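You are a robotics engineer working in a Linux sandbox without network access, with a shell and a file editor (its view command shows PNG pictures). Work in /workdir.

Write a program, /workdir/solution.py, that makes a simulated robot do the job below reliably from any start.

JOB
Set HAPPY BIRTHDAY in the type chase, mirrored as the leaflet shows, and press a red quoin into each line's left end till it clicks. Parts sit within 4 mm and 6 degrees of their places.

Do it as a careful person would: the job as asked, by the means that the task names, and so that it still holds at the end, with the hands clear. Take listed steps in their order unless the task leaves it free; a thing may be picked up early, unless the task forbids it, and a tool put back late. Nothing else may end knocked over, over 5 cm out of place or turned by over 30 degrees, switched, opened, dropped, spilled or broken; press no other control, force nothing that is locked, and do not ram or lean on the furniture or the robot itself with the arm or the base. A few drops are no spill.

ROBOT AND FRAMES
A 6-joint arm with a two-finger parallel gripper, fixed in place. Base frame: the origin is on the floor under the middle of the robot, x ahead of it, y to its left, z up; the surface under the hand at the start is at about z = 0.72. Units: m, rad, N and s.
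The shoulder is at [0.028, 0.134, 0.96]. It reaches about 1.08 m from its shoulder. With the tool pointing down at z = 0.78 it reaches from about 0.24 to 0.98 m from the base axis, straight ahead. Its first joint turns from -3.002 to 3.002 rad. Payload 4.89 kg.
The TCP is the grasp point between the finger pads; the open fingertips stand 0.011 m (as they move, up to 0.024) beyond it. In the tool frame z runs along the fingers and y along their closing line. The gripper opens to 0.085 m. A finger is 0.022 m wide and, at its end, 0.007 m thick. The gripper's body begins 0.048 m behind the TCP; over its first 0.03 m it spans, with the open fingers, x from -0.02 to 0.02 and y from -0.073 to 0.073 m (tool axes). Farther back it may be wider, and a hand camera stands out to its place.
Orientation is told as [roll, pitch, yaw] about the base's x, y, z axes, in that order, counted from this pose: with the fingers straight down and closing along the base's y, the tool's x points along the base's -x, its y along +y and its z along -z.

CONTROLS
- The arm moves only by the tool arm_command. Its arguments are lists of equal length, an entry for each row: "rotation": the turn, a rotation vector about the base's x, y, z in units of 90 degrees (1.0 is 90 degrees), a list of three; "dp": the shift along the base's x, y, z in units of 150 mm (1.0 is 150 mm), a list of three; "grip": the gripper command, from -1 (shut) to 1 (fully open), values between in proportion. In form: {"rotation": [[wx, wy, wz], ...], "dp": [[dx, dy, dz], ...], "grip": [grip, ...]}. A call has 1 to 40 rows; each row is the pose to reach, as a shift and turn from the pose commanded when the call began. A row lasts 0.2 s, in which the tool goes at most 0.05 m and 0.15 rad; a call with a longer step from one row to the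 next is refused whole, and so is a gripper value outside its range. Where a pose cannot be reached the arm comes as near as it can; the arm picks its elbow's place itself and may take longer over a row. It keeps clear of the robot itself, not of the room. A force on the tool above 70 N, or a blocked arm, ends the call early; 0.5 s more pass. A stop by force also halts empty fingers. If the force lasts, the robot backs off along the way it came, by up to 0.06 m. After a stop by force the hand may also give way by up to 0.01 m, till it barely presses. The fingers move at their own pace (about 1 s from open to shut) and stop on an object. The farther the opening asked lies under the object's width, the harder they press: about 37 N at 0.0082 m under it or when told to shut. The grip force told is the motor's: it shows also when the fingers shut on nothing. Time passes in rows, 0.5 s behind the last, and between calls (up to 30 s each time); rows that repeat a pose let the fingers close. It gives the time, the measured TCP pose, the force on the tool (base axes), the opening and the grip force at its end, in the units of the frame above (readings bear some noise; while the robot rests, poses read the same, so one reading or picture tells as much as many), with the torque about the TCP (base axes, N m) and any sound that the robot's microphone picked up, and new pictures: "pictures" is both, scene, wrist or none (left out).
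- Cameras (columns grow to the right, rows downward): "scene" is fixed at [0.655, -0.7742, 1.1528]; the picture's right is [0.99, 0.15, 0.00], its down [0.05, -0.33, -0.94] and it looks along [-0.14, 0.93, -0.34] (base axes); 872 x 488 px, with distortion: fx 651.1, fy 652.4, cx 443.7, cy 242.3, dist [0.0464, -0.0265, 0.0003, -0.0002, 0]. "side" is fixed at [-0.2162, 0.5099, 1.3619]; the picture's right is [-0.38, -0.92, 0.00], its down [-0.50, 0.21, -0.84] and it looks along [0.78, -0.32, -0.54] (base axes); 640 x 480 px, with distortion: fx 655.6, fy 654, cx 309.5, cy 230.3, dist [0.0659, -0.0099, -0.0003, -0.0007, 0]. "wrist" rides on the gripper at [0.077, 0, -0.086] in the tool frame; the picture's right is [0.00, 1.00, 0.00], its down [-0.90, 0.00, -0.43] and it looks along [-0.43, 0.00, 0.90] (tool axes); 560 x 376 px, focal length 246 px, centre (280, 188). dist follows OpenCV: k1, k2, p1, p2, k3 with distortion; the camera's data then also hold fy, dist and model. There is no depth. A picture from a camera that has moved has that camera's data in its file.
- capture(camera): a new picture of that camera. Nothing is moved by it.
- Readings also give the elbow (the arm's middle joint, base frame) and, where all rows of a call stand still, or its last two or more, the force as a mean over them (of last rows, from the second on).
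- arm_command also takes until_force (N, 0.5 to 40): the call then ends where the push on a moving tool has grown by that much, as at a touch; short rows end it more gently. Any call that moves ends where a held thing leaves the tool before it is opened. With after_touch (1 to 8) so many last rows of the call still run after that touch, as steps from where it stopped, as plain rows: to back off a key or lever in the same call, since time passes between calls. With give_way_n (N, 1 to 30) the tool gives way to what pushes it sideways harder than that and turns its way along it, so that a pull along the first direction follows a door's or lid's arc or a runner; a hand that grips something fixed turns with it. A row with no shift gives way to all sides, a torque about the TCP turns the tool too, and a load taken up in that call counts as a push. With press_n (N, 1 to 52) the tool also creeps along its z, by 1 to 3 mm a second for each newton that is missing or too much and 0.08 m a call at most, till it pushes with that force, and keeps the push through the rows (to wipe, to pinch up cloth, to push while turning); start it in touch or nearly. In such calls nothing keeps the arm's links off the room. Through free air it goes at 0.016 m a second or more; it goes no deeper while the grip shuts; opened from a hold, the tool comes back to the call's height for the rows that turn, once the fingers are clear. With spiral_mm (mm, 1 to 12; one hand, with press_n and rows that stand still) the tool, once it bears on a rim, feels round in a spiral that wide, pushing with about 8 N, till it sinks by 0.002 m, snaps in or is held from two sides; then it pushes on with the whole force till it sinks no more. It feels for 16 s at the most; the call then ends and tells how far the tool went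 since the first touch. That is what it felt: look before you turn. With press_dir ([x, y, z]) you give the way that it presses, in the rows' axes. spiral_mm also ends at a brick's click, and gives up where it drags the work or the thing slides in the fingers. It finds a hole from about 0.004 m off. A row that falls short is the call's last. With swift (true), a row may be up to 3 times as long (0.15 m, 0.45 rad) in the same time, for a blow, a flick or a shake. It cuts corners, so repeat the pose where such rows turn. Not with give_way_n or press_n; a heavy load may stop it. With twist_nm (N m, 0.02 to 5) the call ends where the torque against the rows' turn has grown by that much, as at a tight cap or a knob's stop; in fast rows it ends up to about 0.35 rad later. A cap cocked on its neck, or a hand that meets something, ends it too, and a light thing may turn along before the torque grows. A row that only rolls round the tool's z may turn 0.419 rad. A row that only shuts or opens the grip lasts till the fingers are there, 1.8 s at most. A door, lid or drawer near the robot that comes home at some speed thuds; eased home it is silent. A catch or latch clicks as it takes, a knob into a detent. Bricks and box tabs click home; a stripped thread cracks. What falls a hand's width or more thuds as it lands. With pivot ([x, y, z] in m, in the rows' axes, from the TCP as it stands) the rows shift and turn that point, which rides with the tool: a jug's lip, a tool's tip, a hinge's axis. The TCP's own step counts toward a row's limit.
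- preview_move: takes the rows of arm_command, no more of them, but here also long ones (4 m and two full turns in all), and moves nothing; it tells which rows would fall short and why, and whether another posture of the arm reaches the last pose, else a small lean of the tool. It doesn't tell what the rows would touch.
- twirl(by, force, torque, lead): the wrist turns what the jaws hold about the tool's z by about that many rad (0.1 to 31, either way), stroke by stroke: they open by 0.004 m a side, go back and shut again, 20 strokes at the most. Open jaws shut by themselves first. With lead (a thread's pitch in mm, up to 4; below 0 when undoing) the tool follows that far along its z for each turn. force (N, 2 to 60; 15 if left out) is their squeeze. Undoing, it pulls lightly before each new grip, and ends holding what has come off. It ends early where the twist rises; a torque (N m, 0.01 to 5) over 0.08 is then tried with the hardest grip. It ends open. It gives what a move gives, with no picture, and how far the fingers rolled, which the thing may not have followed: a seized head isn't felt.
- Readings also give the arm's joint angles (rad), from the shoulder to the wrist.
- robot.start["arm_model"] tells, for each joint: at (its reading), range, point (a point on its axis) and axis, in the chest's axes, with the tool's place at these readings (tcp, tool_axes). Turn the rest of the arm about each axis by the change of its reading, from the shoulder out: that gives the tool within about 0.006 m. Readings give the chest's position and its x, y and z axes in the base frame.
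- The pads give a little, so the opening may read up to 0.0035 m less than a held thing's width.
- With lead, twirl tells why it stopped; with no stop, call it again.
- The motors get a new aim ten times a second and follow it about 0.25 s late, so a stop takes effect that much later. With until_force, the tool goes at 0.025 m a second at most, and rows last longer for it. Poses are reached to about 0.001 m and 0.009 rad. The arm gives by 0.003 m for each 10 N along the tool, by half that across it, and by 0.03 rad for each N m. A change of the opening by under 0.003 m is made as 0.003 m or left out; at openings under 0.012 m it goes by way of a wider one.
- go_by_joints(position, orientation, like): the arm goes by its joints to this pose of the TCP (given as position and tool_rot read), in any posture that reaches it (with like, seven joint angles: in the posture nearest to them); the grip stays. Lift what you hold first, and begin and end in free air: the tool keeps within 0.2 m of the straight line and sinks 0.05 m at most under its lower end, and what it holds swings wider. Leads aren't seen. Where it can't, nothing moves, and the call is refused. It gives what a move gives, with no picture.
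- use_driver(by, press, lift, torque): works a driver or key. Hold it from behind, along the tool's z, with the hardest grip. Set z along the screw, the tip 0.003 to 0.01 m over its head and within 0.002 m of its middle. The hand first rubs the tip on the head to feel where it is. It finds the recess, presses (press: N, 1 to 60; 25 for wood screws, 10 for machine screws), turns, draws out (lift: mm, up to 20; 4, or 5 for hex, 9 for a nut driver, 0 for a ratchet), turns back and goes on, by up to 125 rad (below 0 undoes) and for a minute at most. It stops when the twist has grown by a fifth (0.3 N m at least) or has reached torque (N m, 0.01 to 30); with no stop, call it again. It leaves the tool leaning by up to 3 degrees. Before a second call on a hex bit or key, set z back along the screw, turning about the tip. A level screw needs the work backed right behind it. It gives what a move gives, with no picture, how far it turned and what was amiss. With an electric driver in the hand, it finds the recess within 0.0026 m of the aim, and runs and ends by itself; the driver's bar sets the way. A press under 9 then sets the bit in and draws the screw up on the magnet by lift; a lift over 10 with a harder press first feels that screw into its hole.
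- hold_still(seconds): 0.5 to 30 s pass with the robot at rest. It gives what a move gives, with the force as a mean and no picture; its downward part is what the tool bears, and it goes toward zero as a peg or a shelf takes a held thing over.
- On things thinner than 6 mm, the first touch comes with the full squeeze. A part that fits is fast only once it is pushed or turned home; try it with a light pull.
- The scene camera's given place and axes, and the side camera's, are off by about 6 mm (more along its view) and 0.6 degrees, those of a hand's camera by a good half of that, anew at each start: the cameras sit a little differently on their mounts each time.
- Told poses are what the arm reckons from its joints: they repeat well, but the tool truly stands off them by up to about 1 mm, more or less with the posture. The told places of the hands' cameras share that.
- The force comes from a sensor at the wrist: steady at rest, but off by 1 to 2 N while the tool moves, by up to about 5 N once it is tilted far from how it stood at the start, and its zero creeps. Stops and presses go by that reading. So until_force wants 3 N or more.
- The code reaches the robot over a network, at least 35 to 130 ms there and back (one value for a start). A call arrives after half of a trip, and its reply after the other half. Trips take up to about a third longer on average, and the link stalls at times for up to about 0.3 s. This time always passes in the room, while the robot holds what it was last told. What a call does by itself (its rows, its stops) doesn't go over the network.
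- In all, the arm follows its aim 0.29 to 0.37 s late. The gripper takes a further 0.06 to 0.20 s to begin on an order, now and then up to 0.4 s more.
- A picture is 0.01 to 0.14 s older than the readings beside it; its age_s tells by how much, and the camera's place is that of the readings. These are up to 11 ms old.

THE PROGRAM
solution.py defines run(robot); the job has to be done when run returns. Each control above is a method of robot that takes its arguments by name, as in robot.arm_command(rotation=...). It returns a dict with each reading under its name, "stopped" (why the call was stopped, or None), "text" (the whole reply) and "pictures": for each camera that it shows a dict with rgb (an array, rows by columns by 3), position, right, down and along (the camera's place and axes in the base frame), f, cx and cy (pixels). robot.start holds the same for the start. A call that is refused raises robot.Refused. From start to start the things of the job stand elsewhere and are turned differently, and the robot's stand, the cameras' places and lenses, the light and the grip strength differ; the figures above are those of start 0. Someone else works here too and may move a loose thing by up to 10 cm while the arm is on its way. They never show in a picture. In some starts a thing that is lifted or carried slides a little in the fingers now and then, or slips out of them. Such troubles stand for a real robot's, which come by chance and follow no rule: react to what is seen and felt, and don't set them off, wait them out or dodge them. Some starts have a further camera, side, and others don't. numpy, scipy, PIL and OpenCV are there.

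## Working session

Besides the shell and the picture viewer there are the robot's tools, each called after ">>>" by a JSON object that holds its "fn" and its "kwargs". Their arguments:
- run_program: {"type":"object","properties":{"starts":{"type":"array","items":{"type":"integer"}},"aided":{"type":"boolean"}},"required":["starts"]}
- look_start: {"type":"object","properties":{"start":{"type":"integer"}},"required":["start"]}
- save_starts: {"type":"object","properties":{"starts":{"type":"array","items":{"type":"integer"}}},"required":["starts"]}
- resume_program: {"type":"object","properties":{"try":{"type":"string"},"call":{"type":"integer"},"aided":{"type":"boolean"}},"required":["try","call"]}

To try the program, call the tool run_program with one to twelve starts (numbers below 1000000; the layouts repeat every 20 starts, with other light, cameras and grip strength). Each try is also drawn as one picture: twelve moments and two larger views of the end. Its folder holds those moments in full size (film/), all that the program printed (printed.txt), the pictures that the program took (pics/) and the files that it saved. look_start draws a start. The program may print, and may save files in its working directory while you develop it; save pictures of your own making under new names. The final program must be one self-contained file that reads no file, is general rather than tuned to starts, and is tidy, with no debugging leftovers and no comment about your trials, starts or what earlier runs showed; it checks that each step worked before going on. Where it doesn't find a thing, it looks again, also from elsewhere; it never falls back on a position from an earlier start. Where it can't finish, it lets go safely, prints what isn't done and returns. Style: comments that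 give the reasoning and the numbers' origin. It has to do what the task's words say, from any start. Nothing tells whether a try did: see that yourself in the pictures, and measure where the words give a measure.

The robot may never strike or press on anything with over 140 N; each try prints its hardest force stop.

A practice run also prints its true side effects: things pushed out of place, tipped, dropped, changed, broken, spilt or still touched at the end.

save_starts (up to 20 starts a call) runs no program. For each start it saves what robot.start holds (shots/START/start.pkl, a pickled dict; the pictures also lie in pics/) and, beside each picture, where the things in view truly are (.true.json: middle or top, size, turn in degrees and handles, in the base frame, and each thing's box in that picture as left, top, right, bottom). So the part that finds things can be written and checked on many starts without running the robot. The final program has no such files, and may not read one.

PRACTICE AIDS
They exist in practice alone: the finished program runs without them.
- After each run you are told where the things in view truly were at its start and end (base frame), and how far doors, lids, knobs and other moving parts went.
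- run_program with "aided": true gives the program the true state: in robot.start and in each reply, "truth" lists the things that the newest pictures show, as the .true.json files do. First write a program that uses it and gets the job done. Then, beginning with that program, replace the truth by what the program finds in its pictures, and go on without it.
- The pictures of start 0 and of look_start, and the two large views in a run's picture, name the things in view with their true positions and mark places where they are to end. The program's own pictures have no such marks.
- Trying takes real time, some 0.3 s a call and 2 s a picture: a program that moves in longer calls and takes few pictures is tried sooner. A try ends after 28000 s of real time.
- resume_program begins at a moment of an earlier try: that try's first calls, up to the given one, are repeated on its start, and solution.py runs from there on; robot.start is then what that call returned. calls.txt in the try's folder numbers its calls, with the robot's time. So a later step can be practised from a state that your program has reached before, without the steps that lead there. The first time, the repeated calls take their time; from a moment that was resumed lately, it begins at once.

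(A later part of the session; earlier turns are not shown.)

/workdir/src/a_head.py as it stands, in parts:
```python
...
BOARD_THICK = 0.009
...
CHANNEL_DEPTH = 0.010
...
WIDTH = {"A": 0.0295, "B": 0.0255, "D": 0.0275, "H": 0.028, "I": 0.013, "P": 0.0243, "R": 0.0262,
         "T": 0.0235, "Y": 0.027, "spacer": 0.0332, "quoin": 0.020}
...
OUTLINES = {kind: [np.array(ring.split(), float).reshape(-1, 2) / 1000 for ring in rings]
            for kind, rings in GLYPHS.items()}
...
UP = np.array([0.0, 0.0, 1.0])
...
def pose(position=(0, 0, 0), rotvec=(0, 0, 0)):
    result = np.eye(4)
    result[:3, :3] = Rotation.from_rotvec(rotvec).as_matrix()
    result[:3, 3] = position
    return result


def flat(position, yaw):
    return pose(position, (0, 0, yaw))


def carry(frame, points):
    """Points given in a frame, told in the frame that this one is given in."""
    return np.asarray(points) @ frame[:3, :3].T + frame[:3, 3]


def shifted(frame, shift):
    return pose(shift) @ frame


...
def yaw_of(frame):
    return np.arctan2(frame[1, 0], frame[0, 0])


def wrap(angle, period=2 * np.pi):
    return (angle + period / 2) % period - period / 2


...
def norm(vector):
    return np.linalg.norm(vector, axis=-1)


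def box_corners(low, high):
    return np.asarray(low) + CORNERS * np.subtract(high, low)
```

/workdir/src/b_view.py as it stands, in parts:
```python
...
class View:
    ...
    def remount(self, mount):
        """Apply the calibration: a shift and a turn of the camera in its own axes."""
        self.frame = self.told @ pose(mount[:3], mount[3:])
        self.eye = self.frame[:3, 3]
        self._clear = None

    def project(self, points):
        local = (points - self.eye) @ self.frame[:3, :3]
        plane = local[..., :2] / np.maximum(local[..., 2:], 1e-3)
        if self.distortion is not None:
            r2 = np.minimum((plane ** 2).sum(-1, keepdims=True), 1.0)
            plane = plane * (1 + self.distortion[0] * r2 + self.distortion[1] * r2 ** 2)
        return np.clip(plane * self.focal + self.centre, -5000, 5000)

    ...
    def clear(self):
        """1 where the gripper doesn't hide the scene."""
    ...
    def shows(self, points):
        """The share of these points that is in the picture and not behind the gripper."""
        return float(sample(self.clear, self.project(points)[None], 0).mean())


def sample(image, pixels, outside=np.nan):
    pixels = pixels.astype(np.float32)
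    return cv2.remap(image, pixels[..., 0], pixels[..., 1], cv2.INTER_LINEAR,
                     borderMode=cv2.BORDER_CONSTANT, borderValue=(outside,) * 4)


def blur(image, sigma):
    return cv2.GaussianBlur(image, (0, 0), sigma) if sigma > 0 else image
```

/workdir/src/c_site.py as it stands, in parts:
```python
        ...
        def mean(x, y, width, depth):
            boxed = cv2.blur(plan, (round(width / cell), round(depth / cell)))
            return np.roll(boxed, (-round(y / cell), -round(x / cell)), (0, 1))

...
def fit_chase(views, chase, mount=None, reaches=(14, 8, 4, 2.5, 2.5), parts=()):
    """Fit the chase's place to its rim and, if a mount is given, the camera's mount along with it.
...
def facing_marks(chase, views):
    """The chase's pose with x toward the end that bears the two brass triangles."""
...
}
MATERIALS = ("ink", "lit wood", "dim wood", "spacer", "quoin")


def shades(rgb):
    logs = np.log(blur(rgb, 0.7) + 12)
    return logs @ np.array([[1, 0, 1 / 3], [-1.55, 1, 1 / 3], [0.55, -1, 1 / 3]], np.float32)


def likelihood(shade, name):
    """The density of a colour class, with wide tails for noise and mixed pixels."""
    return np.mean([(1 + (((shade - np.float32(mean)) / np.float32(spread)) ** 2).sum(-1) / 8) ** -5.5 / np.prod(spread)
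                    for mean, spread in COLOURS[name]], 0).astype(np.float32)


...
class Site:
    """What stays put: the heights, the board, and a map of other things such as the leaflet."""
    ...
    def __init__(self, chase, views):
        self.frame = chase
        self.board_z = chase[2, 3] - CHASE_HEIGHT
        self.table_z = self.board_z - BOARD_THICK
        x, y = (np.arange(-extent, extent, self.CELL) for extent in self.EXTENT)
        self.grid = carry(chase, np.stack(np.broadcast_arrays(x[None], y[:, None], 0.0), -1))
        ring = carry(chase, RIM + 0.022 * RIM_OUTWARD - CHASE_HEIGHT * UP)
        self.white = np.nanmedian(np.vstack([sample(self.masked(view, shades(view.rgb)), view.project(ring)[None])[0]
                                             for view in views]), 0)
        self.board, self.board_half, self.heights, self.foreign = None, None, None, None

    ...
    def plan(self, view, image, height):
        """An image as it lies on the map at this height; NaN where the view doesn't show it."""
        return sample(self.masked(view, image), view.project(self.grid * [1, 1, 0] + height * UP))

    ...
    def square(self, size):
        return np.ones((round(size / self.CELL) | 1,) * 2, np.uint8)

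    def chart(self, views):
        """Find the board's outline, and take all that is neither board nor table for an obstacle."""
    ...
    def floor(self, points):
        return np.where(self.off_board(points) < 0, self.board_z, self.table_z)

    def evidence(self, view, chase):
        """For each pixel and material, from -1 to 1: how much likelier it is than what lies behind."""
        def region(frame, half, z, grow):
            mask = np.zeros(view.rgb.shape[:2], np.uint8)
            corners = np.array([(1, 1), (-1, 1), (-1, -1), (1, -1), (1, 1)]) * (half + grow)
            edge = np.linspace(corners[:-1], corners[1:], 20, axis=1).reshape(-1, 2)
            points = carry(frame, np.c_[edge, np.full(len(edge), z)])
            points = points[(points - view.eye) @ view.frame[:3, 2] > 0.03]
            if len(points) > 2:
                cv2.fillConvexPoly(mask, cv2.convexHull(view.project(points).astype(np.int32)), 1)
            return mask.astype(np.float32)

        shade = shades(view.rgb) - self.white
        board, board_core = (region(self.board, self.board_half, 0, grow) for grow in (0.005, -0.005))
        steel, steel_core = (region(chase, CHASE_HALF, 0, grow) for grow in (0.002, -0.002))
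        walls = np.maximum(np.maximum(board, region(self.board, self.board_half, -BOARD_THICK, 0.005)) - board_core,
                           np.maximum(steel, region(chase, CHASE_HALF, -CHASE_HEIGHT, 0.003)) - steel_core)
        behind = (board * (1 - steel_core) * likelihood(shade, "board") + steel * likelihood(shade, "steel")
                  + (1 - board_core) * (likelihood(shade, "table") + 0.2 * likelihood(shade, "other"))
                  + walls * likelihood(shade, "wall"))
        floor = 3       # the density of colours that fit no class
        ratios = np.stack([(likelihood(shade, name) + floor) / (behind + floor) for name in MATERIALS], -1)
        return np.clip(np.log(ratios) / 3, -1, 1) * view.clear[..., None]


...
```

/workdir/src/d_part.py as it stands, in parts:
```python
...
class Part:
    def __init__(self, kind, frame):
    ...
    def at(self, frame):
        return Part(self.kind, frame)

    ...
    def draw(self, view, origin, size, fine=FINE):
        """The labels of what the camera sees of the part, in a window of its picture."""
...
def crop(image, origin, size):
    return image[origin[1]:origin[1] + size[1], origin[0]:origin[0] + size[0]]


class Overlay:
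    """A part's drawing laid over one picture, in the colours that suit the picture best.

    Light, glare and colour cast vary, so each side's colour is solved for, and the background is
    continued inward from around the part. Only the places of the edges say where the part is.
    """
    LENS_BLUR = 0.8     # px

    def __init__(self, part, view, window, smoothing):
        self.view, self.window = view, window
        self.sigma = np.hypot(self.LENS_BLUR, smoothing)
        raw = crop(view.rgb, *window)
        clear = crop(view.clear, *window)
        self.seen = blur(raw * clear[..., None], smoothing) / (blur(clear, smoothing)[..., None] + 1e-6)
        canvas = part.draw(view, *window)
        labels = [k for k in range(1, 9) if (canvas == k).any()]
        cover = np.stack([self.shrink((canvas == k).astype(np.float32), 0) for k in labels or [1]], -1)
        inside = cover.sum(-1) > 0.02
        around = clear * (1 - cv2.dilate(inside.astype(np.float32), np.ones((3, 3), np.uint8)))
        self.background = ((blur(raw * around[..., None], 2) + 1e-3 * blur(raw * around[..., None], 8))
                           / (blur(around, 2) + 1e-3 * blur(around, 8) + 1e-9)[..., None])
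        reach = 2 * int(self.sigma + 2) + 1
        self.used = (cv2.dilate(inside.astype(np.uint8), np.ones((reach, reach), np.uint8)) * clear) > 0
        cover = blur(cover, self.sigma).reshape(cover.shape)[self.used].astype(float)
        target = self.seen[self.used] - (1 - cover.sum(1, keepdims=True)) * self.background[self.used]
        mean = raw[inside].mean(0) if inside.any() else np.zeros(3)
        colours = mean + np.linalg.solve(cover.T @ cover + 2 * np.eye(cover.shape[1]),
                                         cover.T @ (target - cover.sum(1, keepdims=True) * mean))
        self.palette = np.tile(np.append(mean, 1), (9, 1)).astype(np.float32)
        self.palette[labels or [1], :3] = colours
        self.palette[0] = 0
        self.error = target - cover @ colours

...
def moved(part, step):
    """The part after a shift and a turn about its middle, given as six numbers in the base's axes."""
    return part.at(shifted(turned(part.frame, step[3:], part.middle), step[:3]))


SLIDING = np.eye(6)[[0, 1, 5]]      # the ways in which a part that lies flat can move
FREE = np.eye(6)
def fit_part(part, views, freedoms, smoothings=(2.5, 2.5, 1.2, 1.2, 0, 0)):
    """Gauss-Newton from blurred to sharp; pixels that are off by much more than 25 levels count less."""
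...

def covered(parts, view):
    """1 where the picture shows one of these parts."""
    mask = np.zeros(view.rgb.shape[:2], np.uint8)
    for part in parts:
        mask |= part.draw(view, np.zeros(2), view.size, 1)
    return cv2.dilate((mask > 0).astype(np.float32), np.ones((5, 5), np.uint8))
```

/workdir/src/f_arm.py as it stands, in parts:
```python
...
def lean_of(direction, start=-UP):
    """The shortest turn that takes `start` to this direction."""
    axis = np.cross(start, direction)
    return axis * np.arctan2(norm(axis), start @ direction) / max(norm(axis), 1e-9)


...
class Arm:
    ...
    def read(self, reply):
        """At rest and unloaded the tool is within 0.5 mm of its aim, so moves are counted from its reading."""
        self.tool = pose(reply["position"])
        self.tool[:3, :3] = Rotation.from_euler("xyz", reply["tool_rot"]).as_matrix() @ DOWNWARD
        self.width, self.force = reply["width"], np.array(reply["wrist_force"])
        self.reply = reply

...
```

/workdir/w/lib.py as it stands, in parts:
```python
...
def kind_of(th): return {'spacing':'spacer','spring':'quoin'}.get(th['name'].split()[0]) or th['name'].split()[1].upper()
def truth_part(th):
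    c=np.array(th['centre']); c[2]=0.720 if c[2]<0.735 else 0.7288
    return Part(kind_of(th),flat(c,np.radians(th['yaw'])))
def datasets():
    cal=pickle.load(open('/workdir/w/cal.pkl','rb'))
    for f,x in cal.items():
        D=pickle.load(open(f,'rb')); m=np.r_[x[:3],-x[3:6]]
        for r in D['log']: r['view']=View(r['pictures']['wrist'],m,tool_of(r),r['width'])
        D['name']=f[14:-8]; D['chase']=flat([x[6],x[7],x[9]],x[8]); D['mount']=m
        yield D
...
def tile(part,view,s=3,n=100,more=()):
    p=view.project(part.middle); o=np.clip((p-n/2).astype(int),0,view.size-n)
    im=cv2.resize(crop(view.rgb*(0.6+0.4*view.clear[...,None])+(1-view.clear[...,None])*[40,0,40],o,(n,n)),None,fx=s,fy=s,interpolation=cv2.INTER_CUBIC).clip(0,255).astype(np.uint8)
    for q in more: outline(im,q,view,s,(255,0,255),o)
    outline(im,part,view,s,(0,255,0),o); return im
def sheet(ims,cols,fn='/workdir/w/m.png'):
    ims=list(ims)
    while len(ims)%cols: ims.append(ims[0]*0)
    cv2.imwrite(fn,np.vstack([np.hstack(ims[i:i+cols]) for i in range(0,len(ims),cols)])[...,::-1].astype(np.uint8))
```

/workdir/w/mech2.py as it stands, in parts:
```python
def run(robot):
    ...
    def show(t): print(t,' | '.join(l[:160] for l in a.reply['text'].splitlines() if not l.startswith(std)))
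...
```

```bash
cd /workdir
python - <<'E'
s=open('src/c_site.py').read()
s=s.replace('''MATERIALS = ("ink", "lit wood", "dim wood", "spacer", "quoin")
''','')
s=s.replace('''        """For each pixel and material, from -1 to 1: how much likelier it is than what lies behind."""''','''        """For each pixel, from -1 to 1: how much likelier wood, ink, spacer and quoin are than what lies behind."""''')
s=s.replace('''        ratios = np.stack([(likelihood(shade, name) + floor) / (behind + floor) for name in MATERIALS], -1)
        return np.clip(np.log(ratios) / 3, -1, 1) * view.clear[..., None]''','''        wood = np.maximum(likelihood(shade, "lit wood"), likelihood(shade, "dim wood"))
        materials = np.dstack([wood] + [likelihood(shade, name) for name in ("ink", "spacer", "quoin")])
        return np.clip(np.log((materials + floor) / (behind[..., None] + floor)) / 3, -1, 1) * view.clear[..., None]''')
open('src/c_site.py','w').write(s)
E
cat > src/e_find.py <<'E'
# ------------------------------------------------------------------------------------------------
# Finding parts. Each view carries the site's evidence for the materials; a guess at a part scores
# the evidence under its drawing.
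# ------------------------------------------------------------------------------------------------
RESTS = [pose(rotvec=np.multiply(turn, np.pi / 2))      # face up, on either side, on either end, face down
         for turn in ((0, 0, 0), (0, 1, 0), (0, -1, 0), (1, 0, 0), (-1, 0, 0), (2, 0, 0))]
STILL = np.zeros((1, 3))


def centred(kind, orientation, middle):
    part = Part(kind, orientation)
    return part.at(shifted(orientation, middle - part.middle))


def lattice(across, upward, step):
    x, z = (np.arange(-round(reach / step), round(reach / step) + 1) * step for reach in (across, upward))
    return np.array(list(itertools.product(x, x, z)))


def match(part, views, shifts=STILL):
    """The part after the best of these shifts, its score, and the pixels that it takes up."""
    channels = [0, 1] if part.letter else [2] if part.kind == "spacer" else [3]
    palette = np.float32([(0, 0)] + [(1, 0)] * 6 + [(0, 1)] * 2)[:, :len(channels)]
    scores, area, middle, corners = np.zeros(len(shifts)), 1e-9, part.middle, part.corners
    for view in views:
        pixels = view.project(corners)
        origin = np.floor(pixels.min(0)).astype(int) - 1
        size = np.minimum(np.ceil(pixels.max(0)).astype(int) + 2 - origin, 250)
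        drawing = cv2.resize(palette.take(part.draw(view, origin, size, 2), axis=0), tuple(size), interpolation=cv2.INTER_AREA)
        offsets = view.project(middle + shifts) - view.project(middle)
        margin = min(int(np.abs(offsets).max()) + 1, 100)
        patch = cv2.warpAffine(view.evidence, np.float32(np.c_[np.eye(2), margin - origin]), tuple(size + 2 * margin),
                               flags=cv2.INTER_NEAREST)[..., channels]
        scores += sample(cv2.matchTemplate(patch, drawing, cv2.TM_CCORR), offsets[None] + margin, 0)[0]
        area += drawing.sum() * view.shows(corners)
    return part.at(shifted(part.frame, shifts[scores.argmax()])), scores.max(), area


def best_views(views, point, count):
    """The nearest views that show the space round a point."""
    around = point + box_corners(np.full(3, -0.015), np.full(3, 0.015))
    merit = [view.shows(around) ** 2 / norm(view.eye - point) for view in views]
    return [views[k] for k in np.argsort(merit)[::-1][:count] if merit[k] > 0.5]


def climb(part, views):
    """Turn and shift a guess for as long as that raises its score."""
    shifts = lattice(0.003, 0.003, 0.001)
    part, score, _ = match(part, views, shifts)
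    for angle in (0.25, 0.1):
        for _ in range(4):
            turns = np.vstack([np.eye(6)[3:], -np.eye(6)[3:]]) * angle
            better, high, _ = max((match(moved(part, turn), views, shifts) for turn in turns), key=lambda found: found[1])
            if high <= score:
                break
            part, score = better, high
    return part, score


def identify(point, views, kinds):
    """The kind and pose of the part near a point that two or more views show."""
    def ranked(guesses, shifts):
        return [found[0] for found in sorted((match(guess, views, shifts) for guess in guesses), key=lambda found: -found[1])]

    def all_round(kind, rest, step):
        return [centred(kind, flat((0, 0, 0), yaw) @ rest, point) for yaw in np.radians(np.arange(0, 360, step))]

    shifts = lattice(0.012, 0.009, 0.0015)
    upright = ranked([guess for kind in kinds for guess in all_round(kind, RESTS[0], 12)], shifts)
    # A block that hides its face shows little but its width, so the narrowest and the widest stand for all.
    letters = sorted(set(kinds) & set(OUTLINES), key=WIDTH.get)
    stand_ins = set(letters[:1] + letters[-1:]) | set(kinds) - set(letters)
    lying = ranked([guess for kind in sorted(stand_ins) for rest in RESTS[1:] for guess in all_round(kind, rest, 20)], shifts)
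    best = max((climb(guess, views) for guess in upright[:4] + lying[:3]), key=lambda found: found[1])[0]
    # With the tilt known, the kinds and their half turns compete afresh.
    rivals = ranked([centred(kind, best.frame @ pose(rotvec=turn), best.middle) for kind in kinds
                     for turn in np.pi * np.vstack([STILL, np.eye(3)])], lattice(0.004, 0.004, 0.001))
    return max((fit_part(climb(guess, views)[0], views, FREE) for guess in rivals[:2]), key=lambda part: match(part, views)[1])


def levelled(part, views, levels):
    """If the part lies about flat at one of these heights, the same part fitted as lying just so."""
    axes = np.vstack([part.frame[:3, :3].T, -part.frame[:3, :3].T])
    lean = lean_of(UP, axes[axes[:, 2].argmax()])
    level = moved(part, np.r_[0, 0, 0, lean])
    drop = min(np.array(levels) - level.corners[:, 2].min(), key=abs)
    if norm(lean) > 0.12 or abs(drop) > 0.004:
        return part
    return fit_part(level.at(shifted(level.frame, drop * UP)), views, SLIDING, (1.2, 0, 0))


def detect(site, views, known, kinds, centre, radius):
    """The parts within a circle that the views show, besides the known ones."""
    found, height = [], site.board_z + 0.01
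    wanted = (norm((site.grid - centre)[..., :2]) < radius) & (cv2.erode(site.foreign, site.square(0.03)) == 0)

    def blank(parts):
        for view in views:
            view.evidence = view.evidence * (1 - covered(parts, view))[..., None]

    blank(known)
    for _ in range(30):
        plans = [site.plan(view, np.maximum(view.evidence.max(-1), 0), height) for view in views]
        counts = np.isfinite(plans).sum(0)
        heap = blur((np.nansum(plans, 0) / np.maximum(counts, 2)).astype(np.float32), 0.008 / site.CELL) * wanted * (counts > 1)
        if heap.max() < 0.12:
            break
        point = np.append(site.grid[np.unravel_index(heap.argmax(), heap.shape)][:2], height)
        near = best_views(views, point, 3)
        if len(near) > 1:
            part = levelled(identify(point, near, kinds), near, site.levels)
            _, score, area = match(part, near)
            part.info = (heap.max(), score / area, len(near))
            if score / area > 0.15:
                found.append(part)
                blank([part])
        wanted &= norm((site.grid - point)[..., :2]) > 0.012
    return found
E
python - <<'E'
s=open('/workdir/src/c_site.py').read()
s=s.replace('''        self.table_z = self.board_z - BOARD_THICK
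''','''        self.table_z = self.board_z - BOARD_THICK
        self.levels = (self.table_z, self.board_z, chase[2, 3] - CHANNEL_DEPTH, chase[2, 3])
''')
open('/workdir/src/c_site.py','w').write(s)
E
cat > w/lib2.py <<'E'
from lib import *
import os
def prepared():
    cache=pickle.load(open('/workdir/w/cal2.pkl','rb')) if os.path.exists('/workdir/w/cal2.pkl') else {}
    for D in datasets():
        if len(sys.argv)>1 and D['name'] not in sys.argv[1:]: continue
        V=[r['view'] for r in D['log'][:7]]
        if D['name'] not in cache:
            ch,m,sup=fit_chase(V,flat([*D['c'][:2],0.744],D['al']),np.zeros(6)); cache[D['name']]=(facing_marks(ch,V),m); pickle.dump(cache,open('/workdir/w/cal2.pkl','wb'))
        ch,m=cache[D['name']]
        for r in D['log']: r['view'].remount(m)
        S=[r['view'] for r in D['log'] if r['tag'] in('first','survey')]
        site=Site(ch,V); site.chart(S); D.update(site=site,chase=ch,S=S,V=V); yield D
def compare(p,T):
    th=min(T,key=lambda t:norm(np.array(t['centre'])-p.middle)); c=carry(p.frame,(0,0,p.height/2)); d=(c-th['centre'])*1000
    if norm(d)>25: return None,'%s extra at %s'%(p.kind,c.round(3))
    per=np.pi if p.kind in('H','I','spacer','quoin') else 2*np.pi
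    dy=np.degrees(wrap(yaw_of(p.frame)-np.radians(th['yaw']),per))
    bad=kind_of(th)!=p.kind or abs(dy)>4 or norm(d)>2.5 or abs(np.degrees(p.tilt)-th['tilt'])>4 or th['tilt']>3
    return bad,'%s/%s d%s yaw %.1f tilt %.0f/%d'%(p.kind,kind_of(th),d.round(1),dy,np.degrees(p.tilt),th['tilt'])
E
cat > w/t9.py <<'E'
import sys; sys.path.insert(0,'w')
from lib2 import *
ims=[]
for D in prepared():
    t=time.time(); S=D['S']; site=D['site']
    for v in S: v.evidence=site.evidence(v,D['chase'])
    P=detect(site,S,[],list(WIDTH),D['chase'][:3,3],0.6)
    print(D['name'],len(P),'%.0fs'%(time.time()-t),'min heap %.2f q %.2f'%tuple(np.min([p.info[:2] for p in P],0)))
    for p in P:
        bad,txt=compare(p,D['truth'])
        if bad or (bad is None and p.kind!='quoin'):
            print('   ',txt,np.round(p.info,2)); ims.append(tile(p,best_views(S,p.middle,1)[0],4,60))
if ims: sheet(ims,7)
E
python w/t9.py 103 116
```

```text
103 20 101s min heap 0.23 q 0.16
    A extra at [0.719 0.32  0.755] [0.41 0.22 3.  ]
    I extra at [0.893 0.137 0.771] [0.38 0.24 2.  ]
    A extra at [0.709 0.35  0.761] [0.23 0.16 3.  ]
116 19 100s min heap 0.30 q 0.21
    spacer/spacer d[ 1.3  3.  -2.1] yaw 0.5 tilt 159/22 [0.97 0.77 2.  ]
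    A/A d[0.9 0.3 0.3] yaw -0.1 tilt 14/16 [0.85 0.6  3.  ]
    B/B d[-0.6 -0.2 -0.2] yaw 118.8 tilt 90/90 [0.85 0.63 3.  ]
    quoin/quoin d[1.  0.5 0. ] yaw -20.7 tilt 90/0 [0.69 0.59 3.  ]
    Y/A d[ 0.6  0.2 -0.3] yaw -179.6 tilt 0/0 [0.55 0.39 3.  ]
    I extra at [0.876 0.161 0.759] [0.3 0.3 2. ]
    A extra at [0.675 0.364 0.764] [0.3  0.24 3.  ]
```

```bash
cd /workdir && cp w/m.png w/m0.png; cat > w/p1.py <<'E'
import sys; sys.path.insert(0,'w')
from lib2 import *
import cProfile,pstats
for D in prepared():
    S=D['S']; site=D['site']
    for v in S: v.evidence=site.evidence(v,D['chase'])
    p=np.array(D['truth'][0]['centre']); near=best_views(S,p,3)
    cProfile.run('identify(p,near,list(WIDTH))','/tmp/pr'); pstats.Stats('/tmp/pr').sort_stats('tottime').print_stats(14)
E
python w/p1.py 103 | tail -24 | cut -c1-150; python -c "import cv2;print(cv2.getNumThreads())"
```

```text
Sat Dec 26 11:26:02 2026    /tmp/pr

         976771 function calls (976742 primitive calls) in 3.877 seconds

   Ordered by: internal time
   List reduced from 162 to 14 due to restriction <14>

   ncalls  tottime  percall  cumtime  percall filename:lineno(function)
     2757    2.010    0.001    2.010    0.001 {matchTemplate}
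    19251    0.364    0.000    0.454    0.000 src:163(project)
      919    0.206    0.000    3.536    0.004 src:612(match)
     2757    0.078    0.000    0.078    0.000 {warpAffine}
     2481    0.076    0.000    0.524    0.000 src:486(draw_glyph)
     3369    0.058    0.000    0.058    0.000 {resize}
     5514    0.057    0.000    0.057    0.000 {remap}
     8187    0.056    0.000    0.200    0.000 src:477(pixels)
     4241    0.044    0.000    0.055    0.000 src:65(pose)
     3189    0.043    0.000    0.043    0.000 {method 'take' of 'numpy.ndarray' objects}
    12405    0.043    0.000    0.043    0.000 {fillPoly}


2
```

View /workdir/w/m0.png

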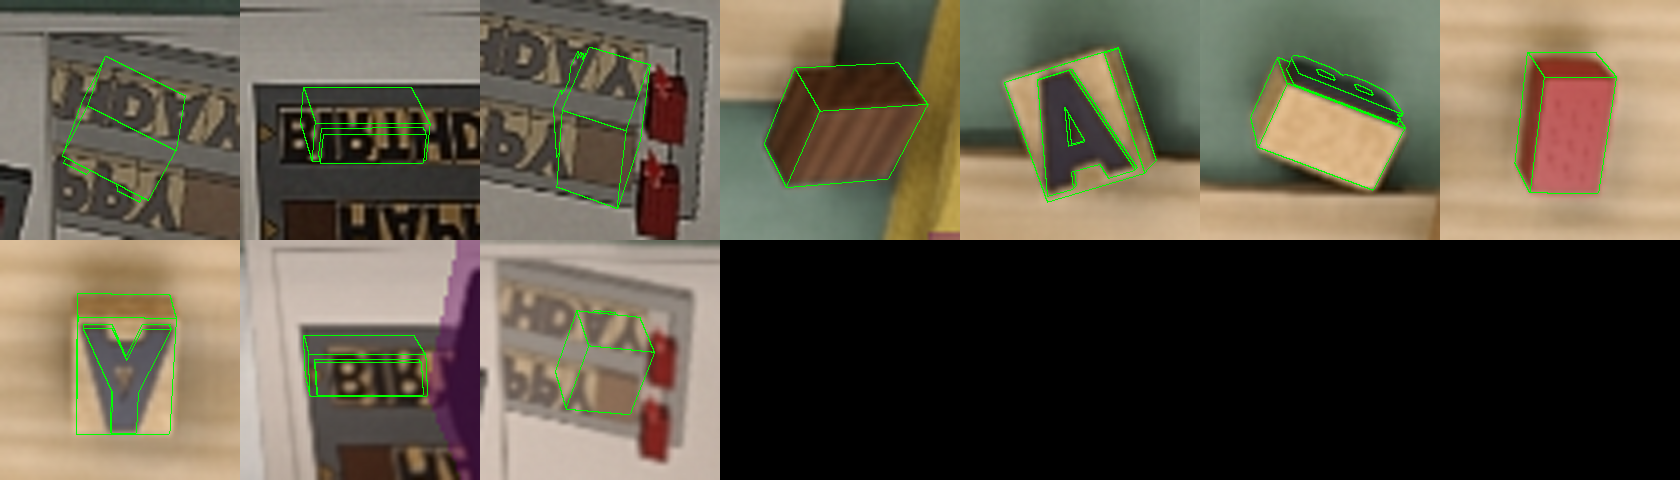

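```bash
cd /workdir && cat > w/p2.py <<'E'
import sys; sys.path.insert(0,'w')
from lib2 import *
np.set_printoptions(precision=2,suppress=True,linewidth=150)
ims=[]; A=[]
for D in prepared():
    S=D['S']; site=D['site']
    for v in S:
        sh=shades(v.rgb)-site.white; ev=site.evidence(v,D['chase'])
        for th in D['truth']:
            p=truth_part(th)
            if th['tilt']>2 or not p.letter or v.shows(p.corners)<1 or norm(v.eye-p.middle)>0.36: continue
            m=cv2.erode((p.draw(v,np.zeros(2),v.size,1)==8).astype(np.uint8),np.ones((3,3)))>0
            if m.sum()<10: continue
            A.append((np.median(ev[m][:,1]),np.median(sh[m],0),D['name'],p,v,ev))
A.sort(key=lambda a:a[0]); print(len(A),np.percentile([a[0] for a in A],[1,5,10,25,50]))
for a in A[:14]:
    print(a[0],a[1],a[2]); o=np.clip((a[4].project(a[3].middle)-30).astype(int),0,a[4].size-60)
    ims.append(np.vstack([cv2.resize(x,(120,120)) for x in (crop(a[4].rgb,o,(60,60)),crop(a[5][...,[0,1,2]],o,(60,60)).clip(0,1)*255)]))
sheet(ims,14)
E
python w/p2.py
```

```text
142 [0.93 0.99 1.   1.   1.  ]
0.823369 [ 0.03 -0.26 -0.41] 116
0.9208715 [ 0.05 -0.3  -0.38] 104
0.944026 [ 0.05 -0.29 -0.31] 104
0.9480438 [ 0.05 -0.31 -0.47] 9
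0.9574711 [ 0.06 -0.27 -0.55] 115
0.97328275 [ 0.04 -0.29 -0.42] 7
0.9770273 [ 0.06 -0.29 -0.29] 104
0.9903774 [ 0.05 -0.27 -0.38] 115
0.9910814 [ 0.05 -0.31 -0.33] 111
0.9918811 [ 0.05 -0.27 -0.43] 110
0.993592 [ 0.06 -0.3  -0.46] 104
0.9955923 [ 0.04 -0.27 -0.49] 116
0.99566245 [ 0.04 -0.26 -0.54] 116
0.99886024 [ 0.05 -0.3  -0.33] 103
```

View /workdir/w/m.png

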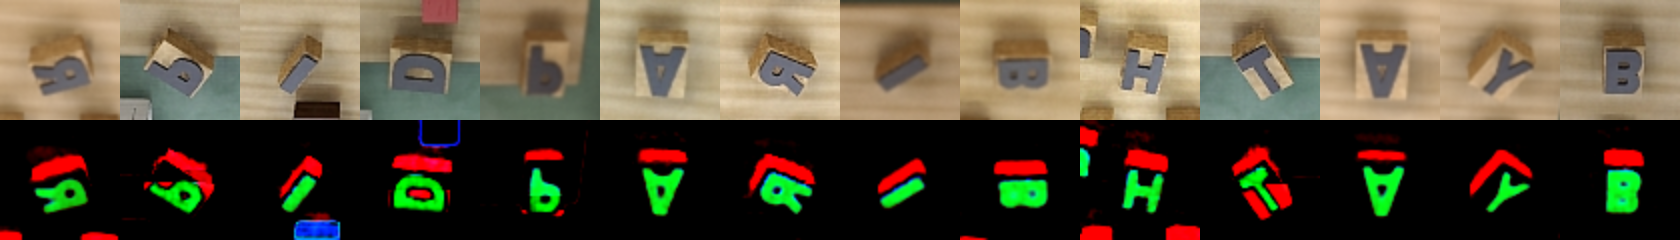

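```bash
cd /workdir && cat > w/p3.py <<'E'
import sys; sys.path.insert(0,'w')
from lib2 import *
ims=[]
for D in prepared():
    S=D['S']; site=D['site']
    for v in S: v.evidence=site.evidence(v,D['chase'])
    for th in D['truth']:
        if kind_of(th)!='A' or th['tilt']>2: continue
        p=truth_part(th); near=best_views(S,p.middle,3); p=fit_part(p,near,SLIDING)
        for q in (p,Part('Y',p.frame@flat((0,0,0),np.pi))):
            print(q.kind,[np.round(match(q,[v],lattice(0.002,0,0.0005))[1:]) for v in near],match(q,near,lattice(0.002,0.002,0.0005))[1:])
        for v in near:
            o=np.clip((v.project(p.middle)-30).astype(int),0,v.size-60)
            ims.append(np.vstack([tile(p,v,4,60),cv2.resize(crop(v.evidence[...,[0,1,1]],o,(60,60)).clip(-1,1)*[127,127,0]+127,(240,240))]))
sheet(ims,3)
E
python w/p3.py 116
```

```text
A [array([157., 940.]), array([ 754., 1477.]), array([115., 554.])] (np.float64(1024.131248474121), np.float32(2970.75))
Y [array([167., 866.]), array([ 770., 1394.]), array([141., 510.])] (np.float64(1068.0433959960938), np.float32(2770.75))
```

View /workdir/w/m.png

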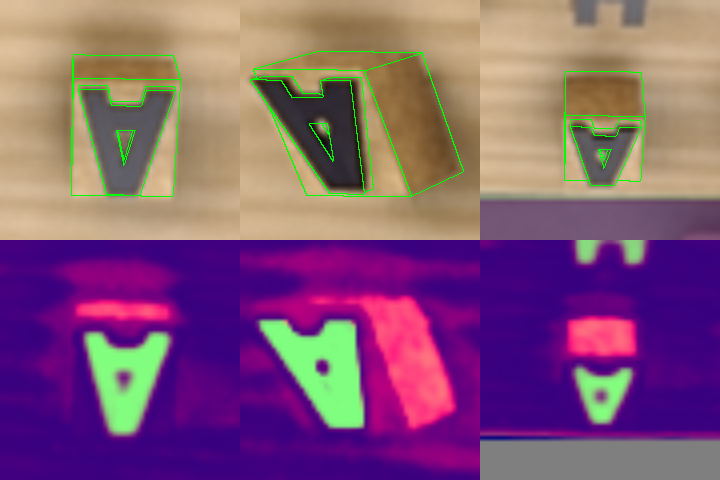

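```bash
cd /workdir && python - <<'E'
s=open('src/c_site.py').read()
s=s.replace('''        wood = np.maximum(likelihood(shade, "lit wood"), likelihood(shade, "dim wood"))
''','''        # A block's lit top may look just like the board, so that colour hardly speaks against it.
        wood = np.max([likelihood(shade, "lit wood"), likelihood(shade, "dim wood"), 0.8 * likelihood(shade, "board")], 0)
''')
open('src/c_site.py','w').write(s)
s=open('src/d_part.py').read()
s=s.replace('''    continued inward from around the part. Only the places of the edges say where the part is.
    """''','''    continued inward from around the part. Only the places of the edges say where the part is.
    Rival guesses widen the area, so that all are judged on the same pixels.
    """''')
s=s.replace("def __init__(self, part, view, window, smoothing):","def __init__(self, part, view, window, smoothing, rivals=()):")
s=s.replace('''        inside = cover.sum(-1) > 0.02
''','''        inside = cover.sum(-1) > 0.02
        for rival in rivals:
            inside |= rival.draw(view, *window, 1) > 0
''')
s=s.replace('''def covered(parts, view):''','''def misfits(rivals, views):
    """How far each of these guesses at one part is from the pictures, in levels per pixel."""
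    windows = [(view, rivals[0].window(view, 14)) for view in views]
    return [np.concatenate([np.minimum(norm(Overlay(part, view, window, 0, rivals).error), 60)
                            for view, window in windows if window is not None] + [[60]]).mean() for part in rivals]


def covered(parts, view):''')
open('src/d_part.py','w').write(s)
s=open('src/e_find.py').read()
a=s.index('def identify'); b=s.index('def levelled')
s=s[:a]+'''def ranked(guesses, views, shifts):
    return [found[0] for found in sorted((match(guess, views, shifts) for guess in guesses), key=lambda found: -found[1])]


def named(part, views, kinds, freedoms):
    """With the part's place and tilt known, let the kinds and their half turns compete on the pictures."""
    turns = np.pi * np.vstack([STILL, UP] if part.tilt < 0.8 else [STILL, np.eye(3)])
    guesses = [centred(kind, part.frame @ pose(rotvec=turn), part.middle) for kind in kinds for turn in turns
               if (kind in OUTLINES) == part.letter and not (kind in SYMMETRIC and turn[2])]
    rivals = ranked(guesses, views, lattice(0.003, 0, 0.001))[:4 if part.letter else 1]
    rivals = [fit_part(guess, views, freedoms, (1.5, 1.2, 0)) for guess in rivals]
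    return rivals[np.argmin(misfits(rivals, views))]


def identify(point, views, kinds):
    """The kind and pose of the part near a point that two or more views show."""
    def all_round(kind, rest, step):
        return [centred(kind, flat((0, 0, 0), yaw) @ rest, point)
                for yaw in np.radians(np.arange(0, 180 if kind in SYMMETRIC and rest[2, 2] > 0.9 else 360, step))]

    def best_of(guesses):
        climbed = [climb(guess, views) for guess in ranked(guesses, views[:2], lattice(0.009, 0.006, 0.0015))[:3]]
        return max(climbed, key=lambda found: found[1])

    part, score = best_of([guess for kind in kinds for guess in all_round(kind, RESTS[0], 15)])
    if score < 0.7 * within_reach(part, views):
        # A block that hides its face shows little but its width: the narrowest and the widest stand for all.
        letters = sorted(set(kinds) & set(OUTLINES), key=WIDTH.get)
        stand_ins = sorted(set(letters[:1] + letters[-1:]) | set(kinds) - set(letters))
        lying, high = best_of([guess for kind in stand_ins for rest in RESTS[1:] for guess in all_round(kind, rest, 20)])
        part = lying if high > score else part
    return named(fit_part(part, views, FREE), views, kinds, FREE)


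def within_reach(part, views):
    """The score that the part would have if every pixel of it were of the likeliest material there."""
    return sum((np.maximum(view.evidence.max(-1), 0) * covered([part], view)).sum() for view in views)


'''+s[b:]
s=s.replace("STILL = np.zeros((1, 3))\n",'STILL = np.zeros((1, 3))\nSYMMETRIC = ("H", "I", "spacer", "quoin")               # the same after a half turn\n')
s=s.replace("(cv2.erode(site.foreign, site.square(0.03)) == 0)","(cv2.erode(site.foreign, site.square(0.012)) == 0)")
s=s.replace("part.info = (heap.max(), score / area, len(near))","part.info = (heap.max(), score / area, score / within_reach(part, near), misfits([part], near)[0], len(near))")
open('src/e_find.py','w').write(s)
E
sed -i "s/'min heap %.2f q %.2f'%tuple(np.min(\[p.info\[:2\] for p in P\],0))/np.percentile([p.info[:4] for p in P],[0,50,100],axis=0).T.round(2).tolist()/" w/t9.py
python w/t9.py 103 116 7 9 110 > /tmp/a.txt; cp w/m.png w/m0.png; python w/t9.py 104 111 114 115 119 >> /tmp/a.txt; cat /tmp/a.txt
```

```text
7 22 29s [[0.27, 0.64, 0.95], [0.15, 0.5, 0.85], [0.36, 0.78, 0.91], [11.1, 14.73, 24.12]]
    R/T d[-2.2  1.7 -3. ] yaw 171.9 tilt 76/79 [ 0.94  0.85  0.9  15.92  2.  ]
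    A extra at [1.1   0.563 0.731] [ 0.91  0.84  0.69 13.56  2.  ]
    P/P d[0.4 0.3 1.2] yaw -0.2 tilt 24/23 [ 0.86  0.73  0.89 14.83  2.  ]
    H extra at [1.084 0.61  0.742] [ 0.69  0.52  0.49 11.1   2.  ]
    D extra at [1.088 0.517 0.733] [ 0.54  0.52  0.69 15.58  2.  ]
    R/R d[-0.1  0.   1.1] yaw -0.6 tilt 20/20 [ 0.53  0.32  0.71 14.58  3.  ]
    A extra at [0.393 0.771 0.742] [ 0.29  0.15  0.36 24.12  3.  ]
    T extra at [1.073 0.577 0.753] [ 0.27  0.16  0.74 15.4   2.  ]
9 17 25s [[0.29, 0.65, 0.98], [0.34, 0.56, 0.86], [0.66, 0.86, 0.93], [13.79, 18.59, 31.7]]
    spacer/spacer d[ 0.1  1.1 -0.6] yaw 2.4 tilt 21/22 [ 0.96  0.81  0.87 13.79  3.  ]
    I/I d[0.4 1.2 0.5] yaw -3.8 tilt 90/90 [ 0.86  0.82  0.91 25.73  2.  ]
    A/A d[-0.  -0.   0.4] yaw -0.2 tilt 25/25 [ 0.7   0.46  0.83 17.73  3.  ]
    T/Y d[-3.4  0.6 -5.8] yaw -3.3 tilt 20/0 [ 0.29  0.57  0.66 31.7   2.  ]
103 19 30s [[0.18, 0.66, 0.96], [0.18, 0.54, 0.85], [0.28, 0.84, 0.93], [13.87, 18.06, 33.3]]
    P extra at [0.7   0.331 0.755] [ 0.3   0.21  0.39 27.57  3.  ]
    P extra at [0.905 0.14  0.762] [ 0.18  0.18  0.28 33.3   2.  ]
110 20 34s [[0.2, 0.65, 0.97], [0.24, 0.57, 0.87], [0.39, 0.84, 0.93], [17.83, 23.97, 40.78]]
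    T/T d[ 0.  -0.2  0.7] yaw -1.2 tilt 27/26 [ 0.86  0.76  0.91 23.92  3.  ]
    R/R d[-0.5  0.3  0.9] yaw 0.6 tilt 16/17 [ 0.56  0.39  0.74 23.52  3.  ]
    T extra at [0.308 0.869 0.743] [ 0.35  0.24  0.5  33.41  3.  ]
    I extra at [0.576 0.894 0.754] [ 0.27  0.3   0.39 40.78  2.  ]
    I extra at [0.9   0.704 0.767] [ 0.2   0.77  0.73 19.76  2.  ]
116 18 45s [[0.13, 0.6, 0.97], [0.17, 0.44, 0.77], [0.26, 0.78, 0.87], [10.97, 14.17, 29.32]]
    spacer/spacer d[ 1.5  3.6 -3. ] yaw 0.3 tilt 21/22 [ 0.97  0.77  0.84 10.97  2.  ]
    A/A d[0.8 0.1 0.2] yaw 0.2 tilt 13/16 [ 0.85  0.61  0.82 16.53  3.  ]
    R/B d[-0.8 -0.1  0.1] yaw -136.8 tilt 90/90 [ 0.85  0.63  0.82 14.95  3.  ]
    Y/Y d[-1.2 -0.8 -1. ] yaw -0.1 tilt 9/0 [ 0.39  0.24  0.67 15.33  3.  ]
    T extra at [0.877 0.169 0.753] [ 0.13  0.17  0.26 29.32  2.  ]
104 23 41s [[0.2, 0.68, 0.98], [0.15, 0.62, 0.95], [0.33, 0.84, 0.95], [15.27, 22.13, 33.65]]
    A extra at [1.062 0.601 0.721] [ 0.83  0.86  0.77 19.98  2.  ]
    B/R d[ 0.6  0.1 -0.3] yaw 1.5 tilt 0/0 [ 0.74  0.59  0.81 24.05  3.  ]
    A extra at [1.021 0.662 0.759] [ 0.58  0.95  0.68 15.75  2.  ]
    Y extra at [1.024 0.623 0.757] [ 0.4   0.57  0.71 16.16  2.  ]
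    H extra at [0.347 0.827 0.746] [ 0.3   0.22  0.44 33.65  3.  ]
    H extra at [1.04  0.557 0.732] [ 0.23  0.37  0.57 19.42  2.  ]
    I extra at [0.005 0.621 0.759] [ 0.2   0.15  0.33 28.04  2.  ]
111 18 36s [[0.17, 0.66, 0.97], [0.16, 0.61, 0.85], [0.37, 0.8, 0.94], [8.93, 12.1, 27.36]]
    Y/P d[ 0.2 -0.9  1.5] yaw 105.8 tilt 90/90 [ 0.96  0.85  0.94 17.44  2.  ]
    I extra at [0.303 0.5   0.759] [ 0.17  0.16  0.37 27.36  2.  ]
114 18 36s [[0.14, 0.67, 0.97], [0.28, 0.52, 0.88], [0.55, 0.82, 0.94], [11.47, 15.39, 22.93]]
    R/R d[ 0.9 -1.1  0.2] yaw -0.2 tilt 20/21 [ 0.6   0.4   0.76 15.59  3.  ]
    P extra at [0.212 0.73  0.752] [ 0.14  0.28  0.55 22.93  3.  ]
115 18 37s [[0.15, 0.64, 0.97], [0.2, 0.48, 0.83], [0.51, 0.78, 0.93], [7.57, 9.78, 25.88]]
    T/T d[-0.3  0.9 -0.3] yaw -0.3 tilt 25/24 [ 0.88  0.67  0.83 11.62  2.  ]
    B/B d[ 0.1  0.6 -0.2] yaw -122.7 tilt 90/90 [0.87 0.73 0.85 9.45 3.  ]
    R/R d[0.  0.8 0.2] yaw 0.9 tilt 27/28 [0.79 0.58 0.78 9.7  3.  ]
    I extra at [0.01  0.519 0.755] [ 0.15  0.32  0.51 25.88  2.  ]
119 23 38s [[0.17, 0.65, 0.97], [0.19, 0.51, 1.02], [0.31, 0.81, 0.92], [11.69, 16.44, 27.92]]
    spacer/spacer d[ 0.3 -0.2 -0.1] yaw 0.1 tilt 16/16 [ 0.96  0.74  0.87 13.37  2.  ]
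    P/P d[-0.1  0.   0.6] yaw 0.0 tilt 26/25 [ 0.9   0.8   0.88 16.44  3.  ]
    A/A d[0.3 0.2 0.5] yaw 0.5 tilt 13/13 [ 0.87  0.68  0.87 17.44  3.  ]
    H extra at [1.03  0.602 0.788] [ 0.75  1.02  0.82 18.18  2.  ]
    D extra at [1.117 0.555 0.715] [ 0.68  0.8   0.76 19.11  2.  ]
    B/B d[ 0.3 -0.7  0.5] yaw -0.8 tilt 21/24 [ 0.65  0.51  0.82 15.27  3.  ]
    H/H d[ 0.7 -0.8  1.2] yaw 0.0 tilt 22/23 [ 0.58  0.41  0.8  14.57  3.  ]
    B extra at [1.089 0.574 0.74 ] [ 0.35  0.38  0.69 17.27  2.  ]
    I extra at [0.057 0.57  0.756] [ 0.25  0.19  0.33 27.92  2.  ]
    A extra at [1.097 0.519 0.732] [ 0.2   0.36  0.58 17.1   2.  ]
    D extra at [0.673 0.79  0.767] [ 0.17  0.24  0.31 23.48  2.  ]src:735: RuntimeWarning: divide by zero encountered in scalar divide
src:735: RuntimeWarning: invalid value encountered in scalar divide
```

```bash
cd /workdir && ls runs/007_start2/pics | head -8; head -8 runs/007_start2/calls.txt; du -sh runs/007_start2; df -h . | tail -1; cat > w/p4.py <<'E'
import sys; sys.path.insert(0,'w')
from lib2 import *
ims=[]
for D in prepared():
    for r in D['log']:
        if r['tag'][0]=='hover' and kind_of(r['tag'][1])=='quoin':
            v=r['view']; p=fit_part(truth_part(r['tag'][1]),[v],SLIDING)
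            g=np.stack(np.broadcast_arrays(np.arange(-0.014,0.014,0.0002)[None],np.arange(-0.022,0.022,0.0002)[:,None],0.020),-1)
            im=sample(v.rgb,v.project(carry(p.frame,g)),0); prof=im[50:170].mean((0,2)); im2=np.zeros((120,140,3))
            m=np.median(prof[30:110])
            for i,x in enumerate(prof): im2[int(np.clip(60-(x/m-1)*300,0,119)),i]=255
            ims.append(np.vstack([(im*1.3).clip(0,255),im2]))
sheet(ims,len(ims))
E
python w/p4.py
```

```text
000_scene.json
000_scene.png
000_side.json
000_side.png
000_wrist.json
000_wrist.png
002_wrist.json
002_wrist.png
1 4.2 s arm_command
2 4.3 s capture
3 7.7 s arm_command
4 7.8 s capture
5 9.8 s arm_command
6 9.9 s capture
7 13.4 s arm_command
8 13.4 s capture
90M	runs/007_start2
/dev/vda        252G  2.0G   80G   3% /
```

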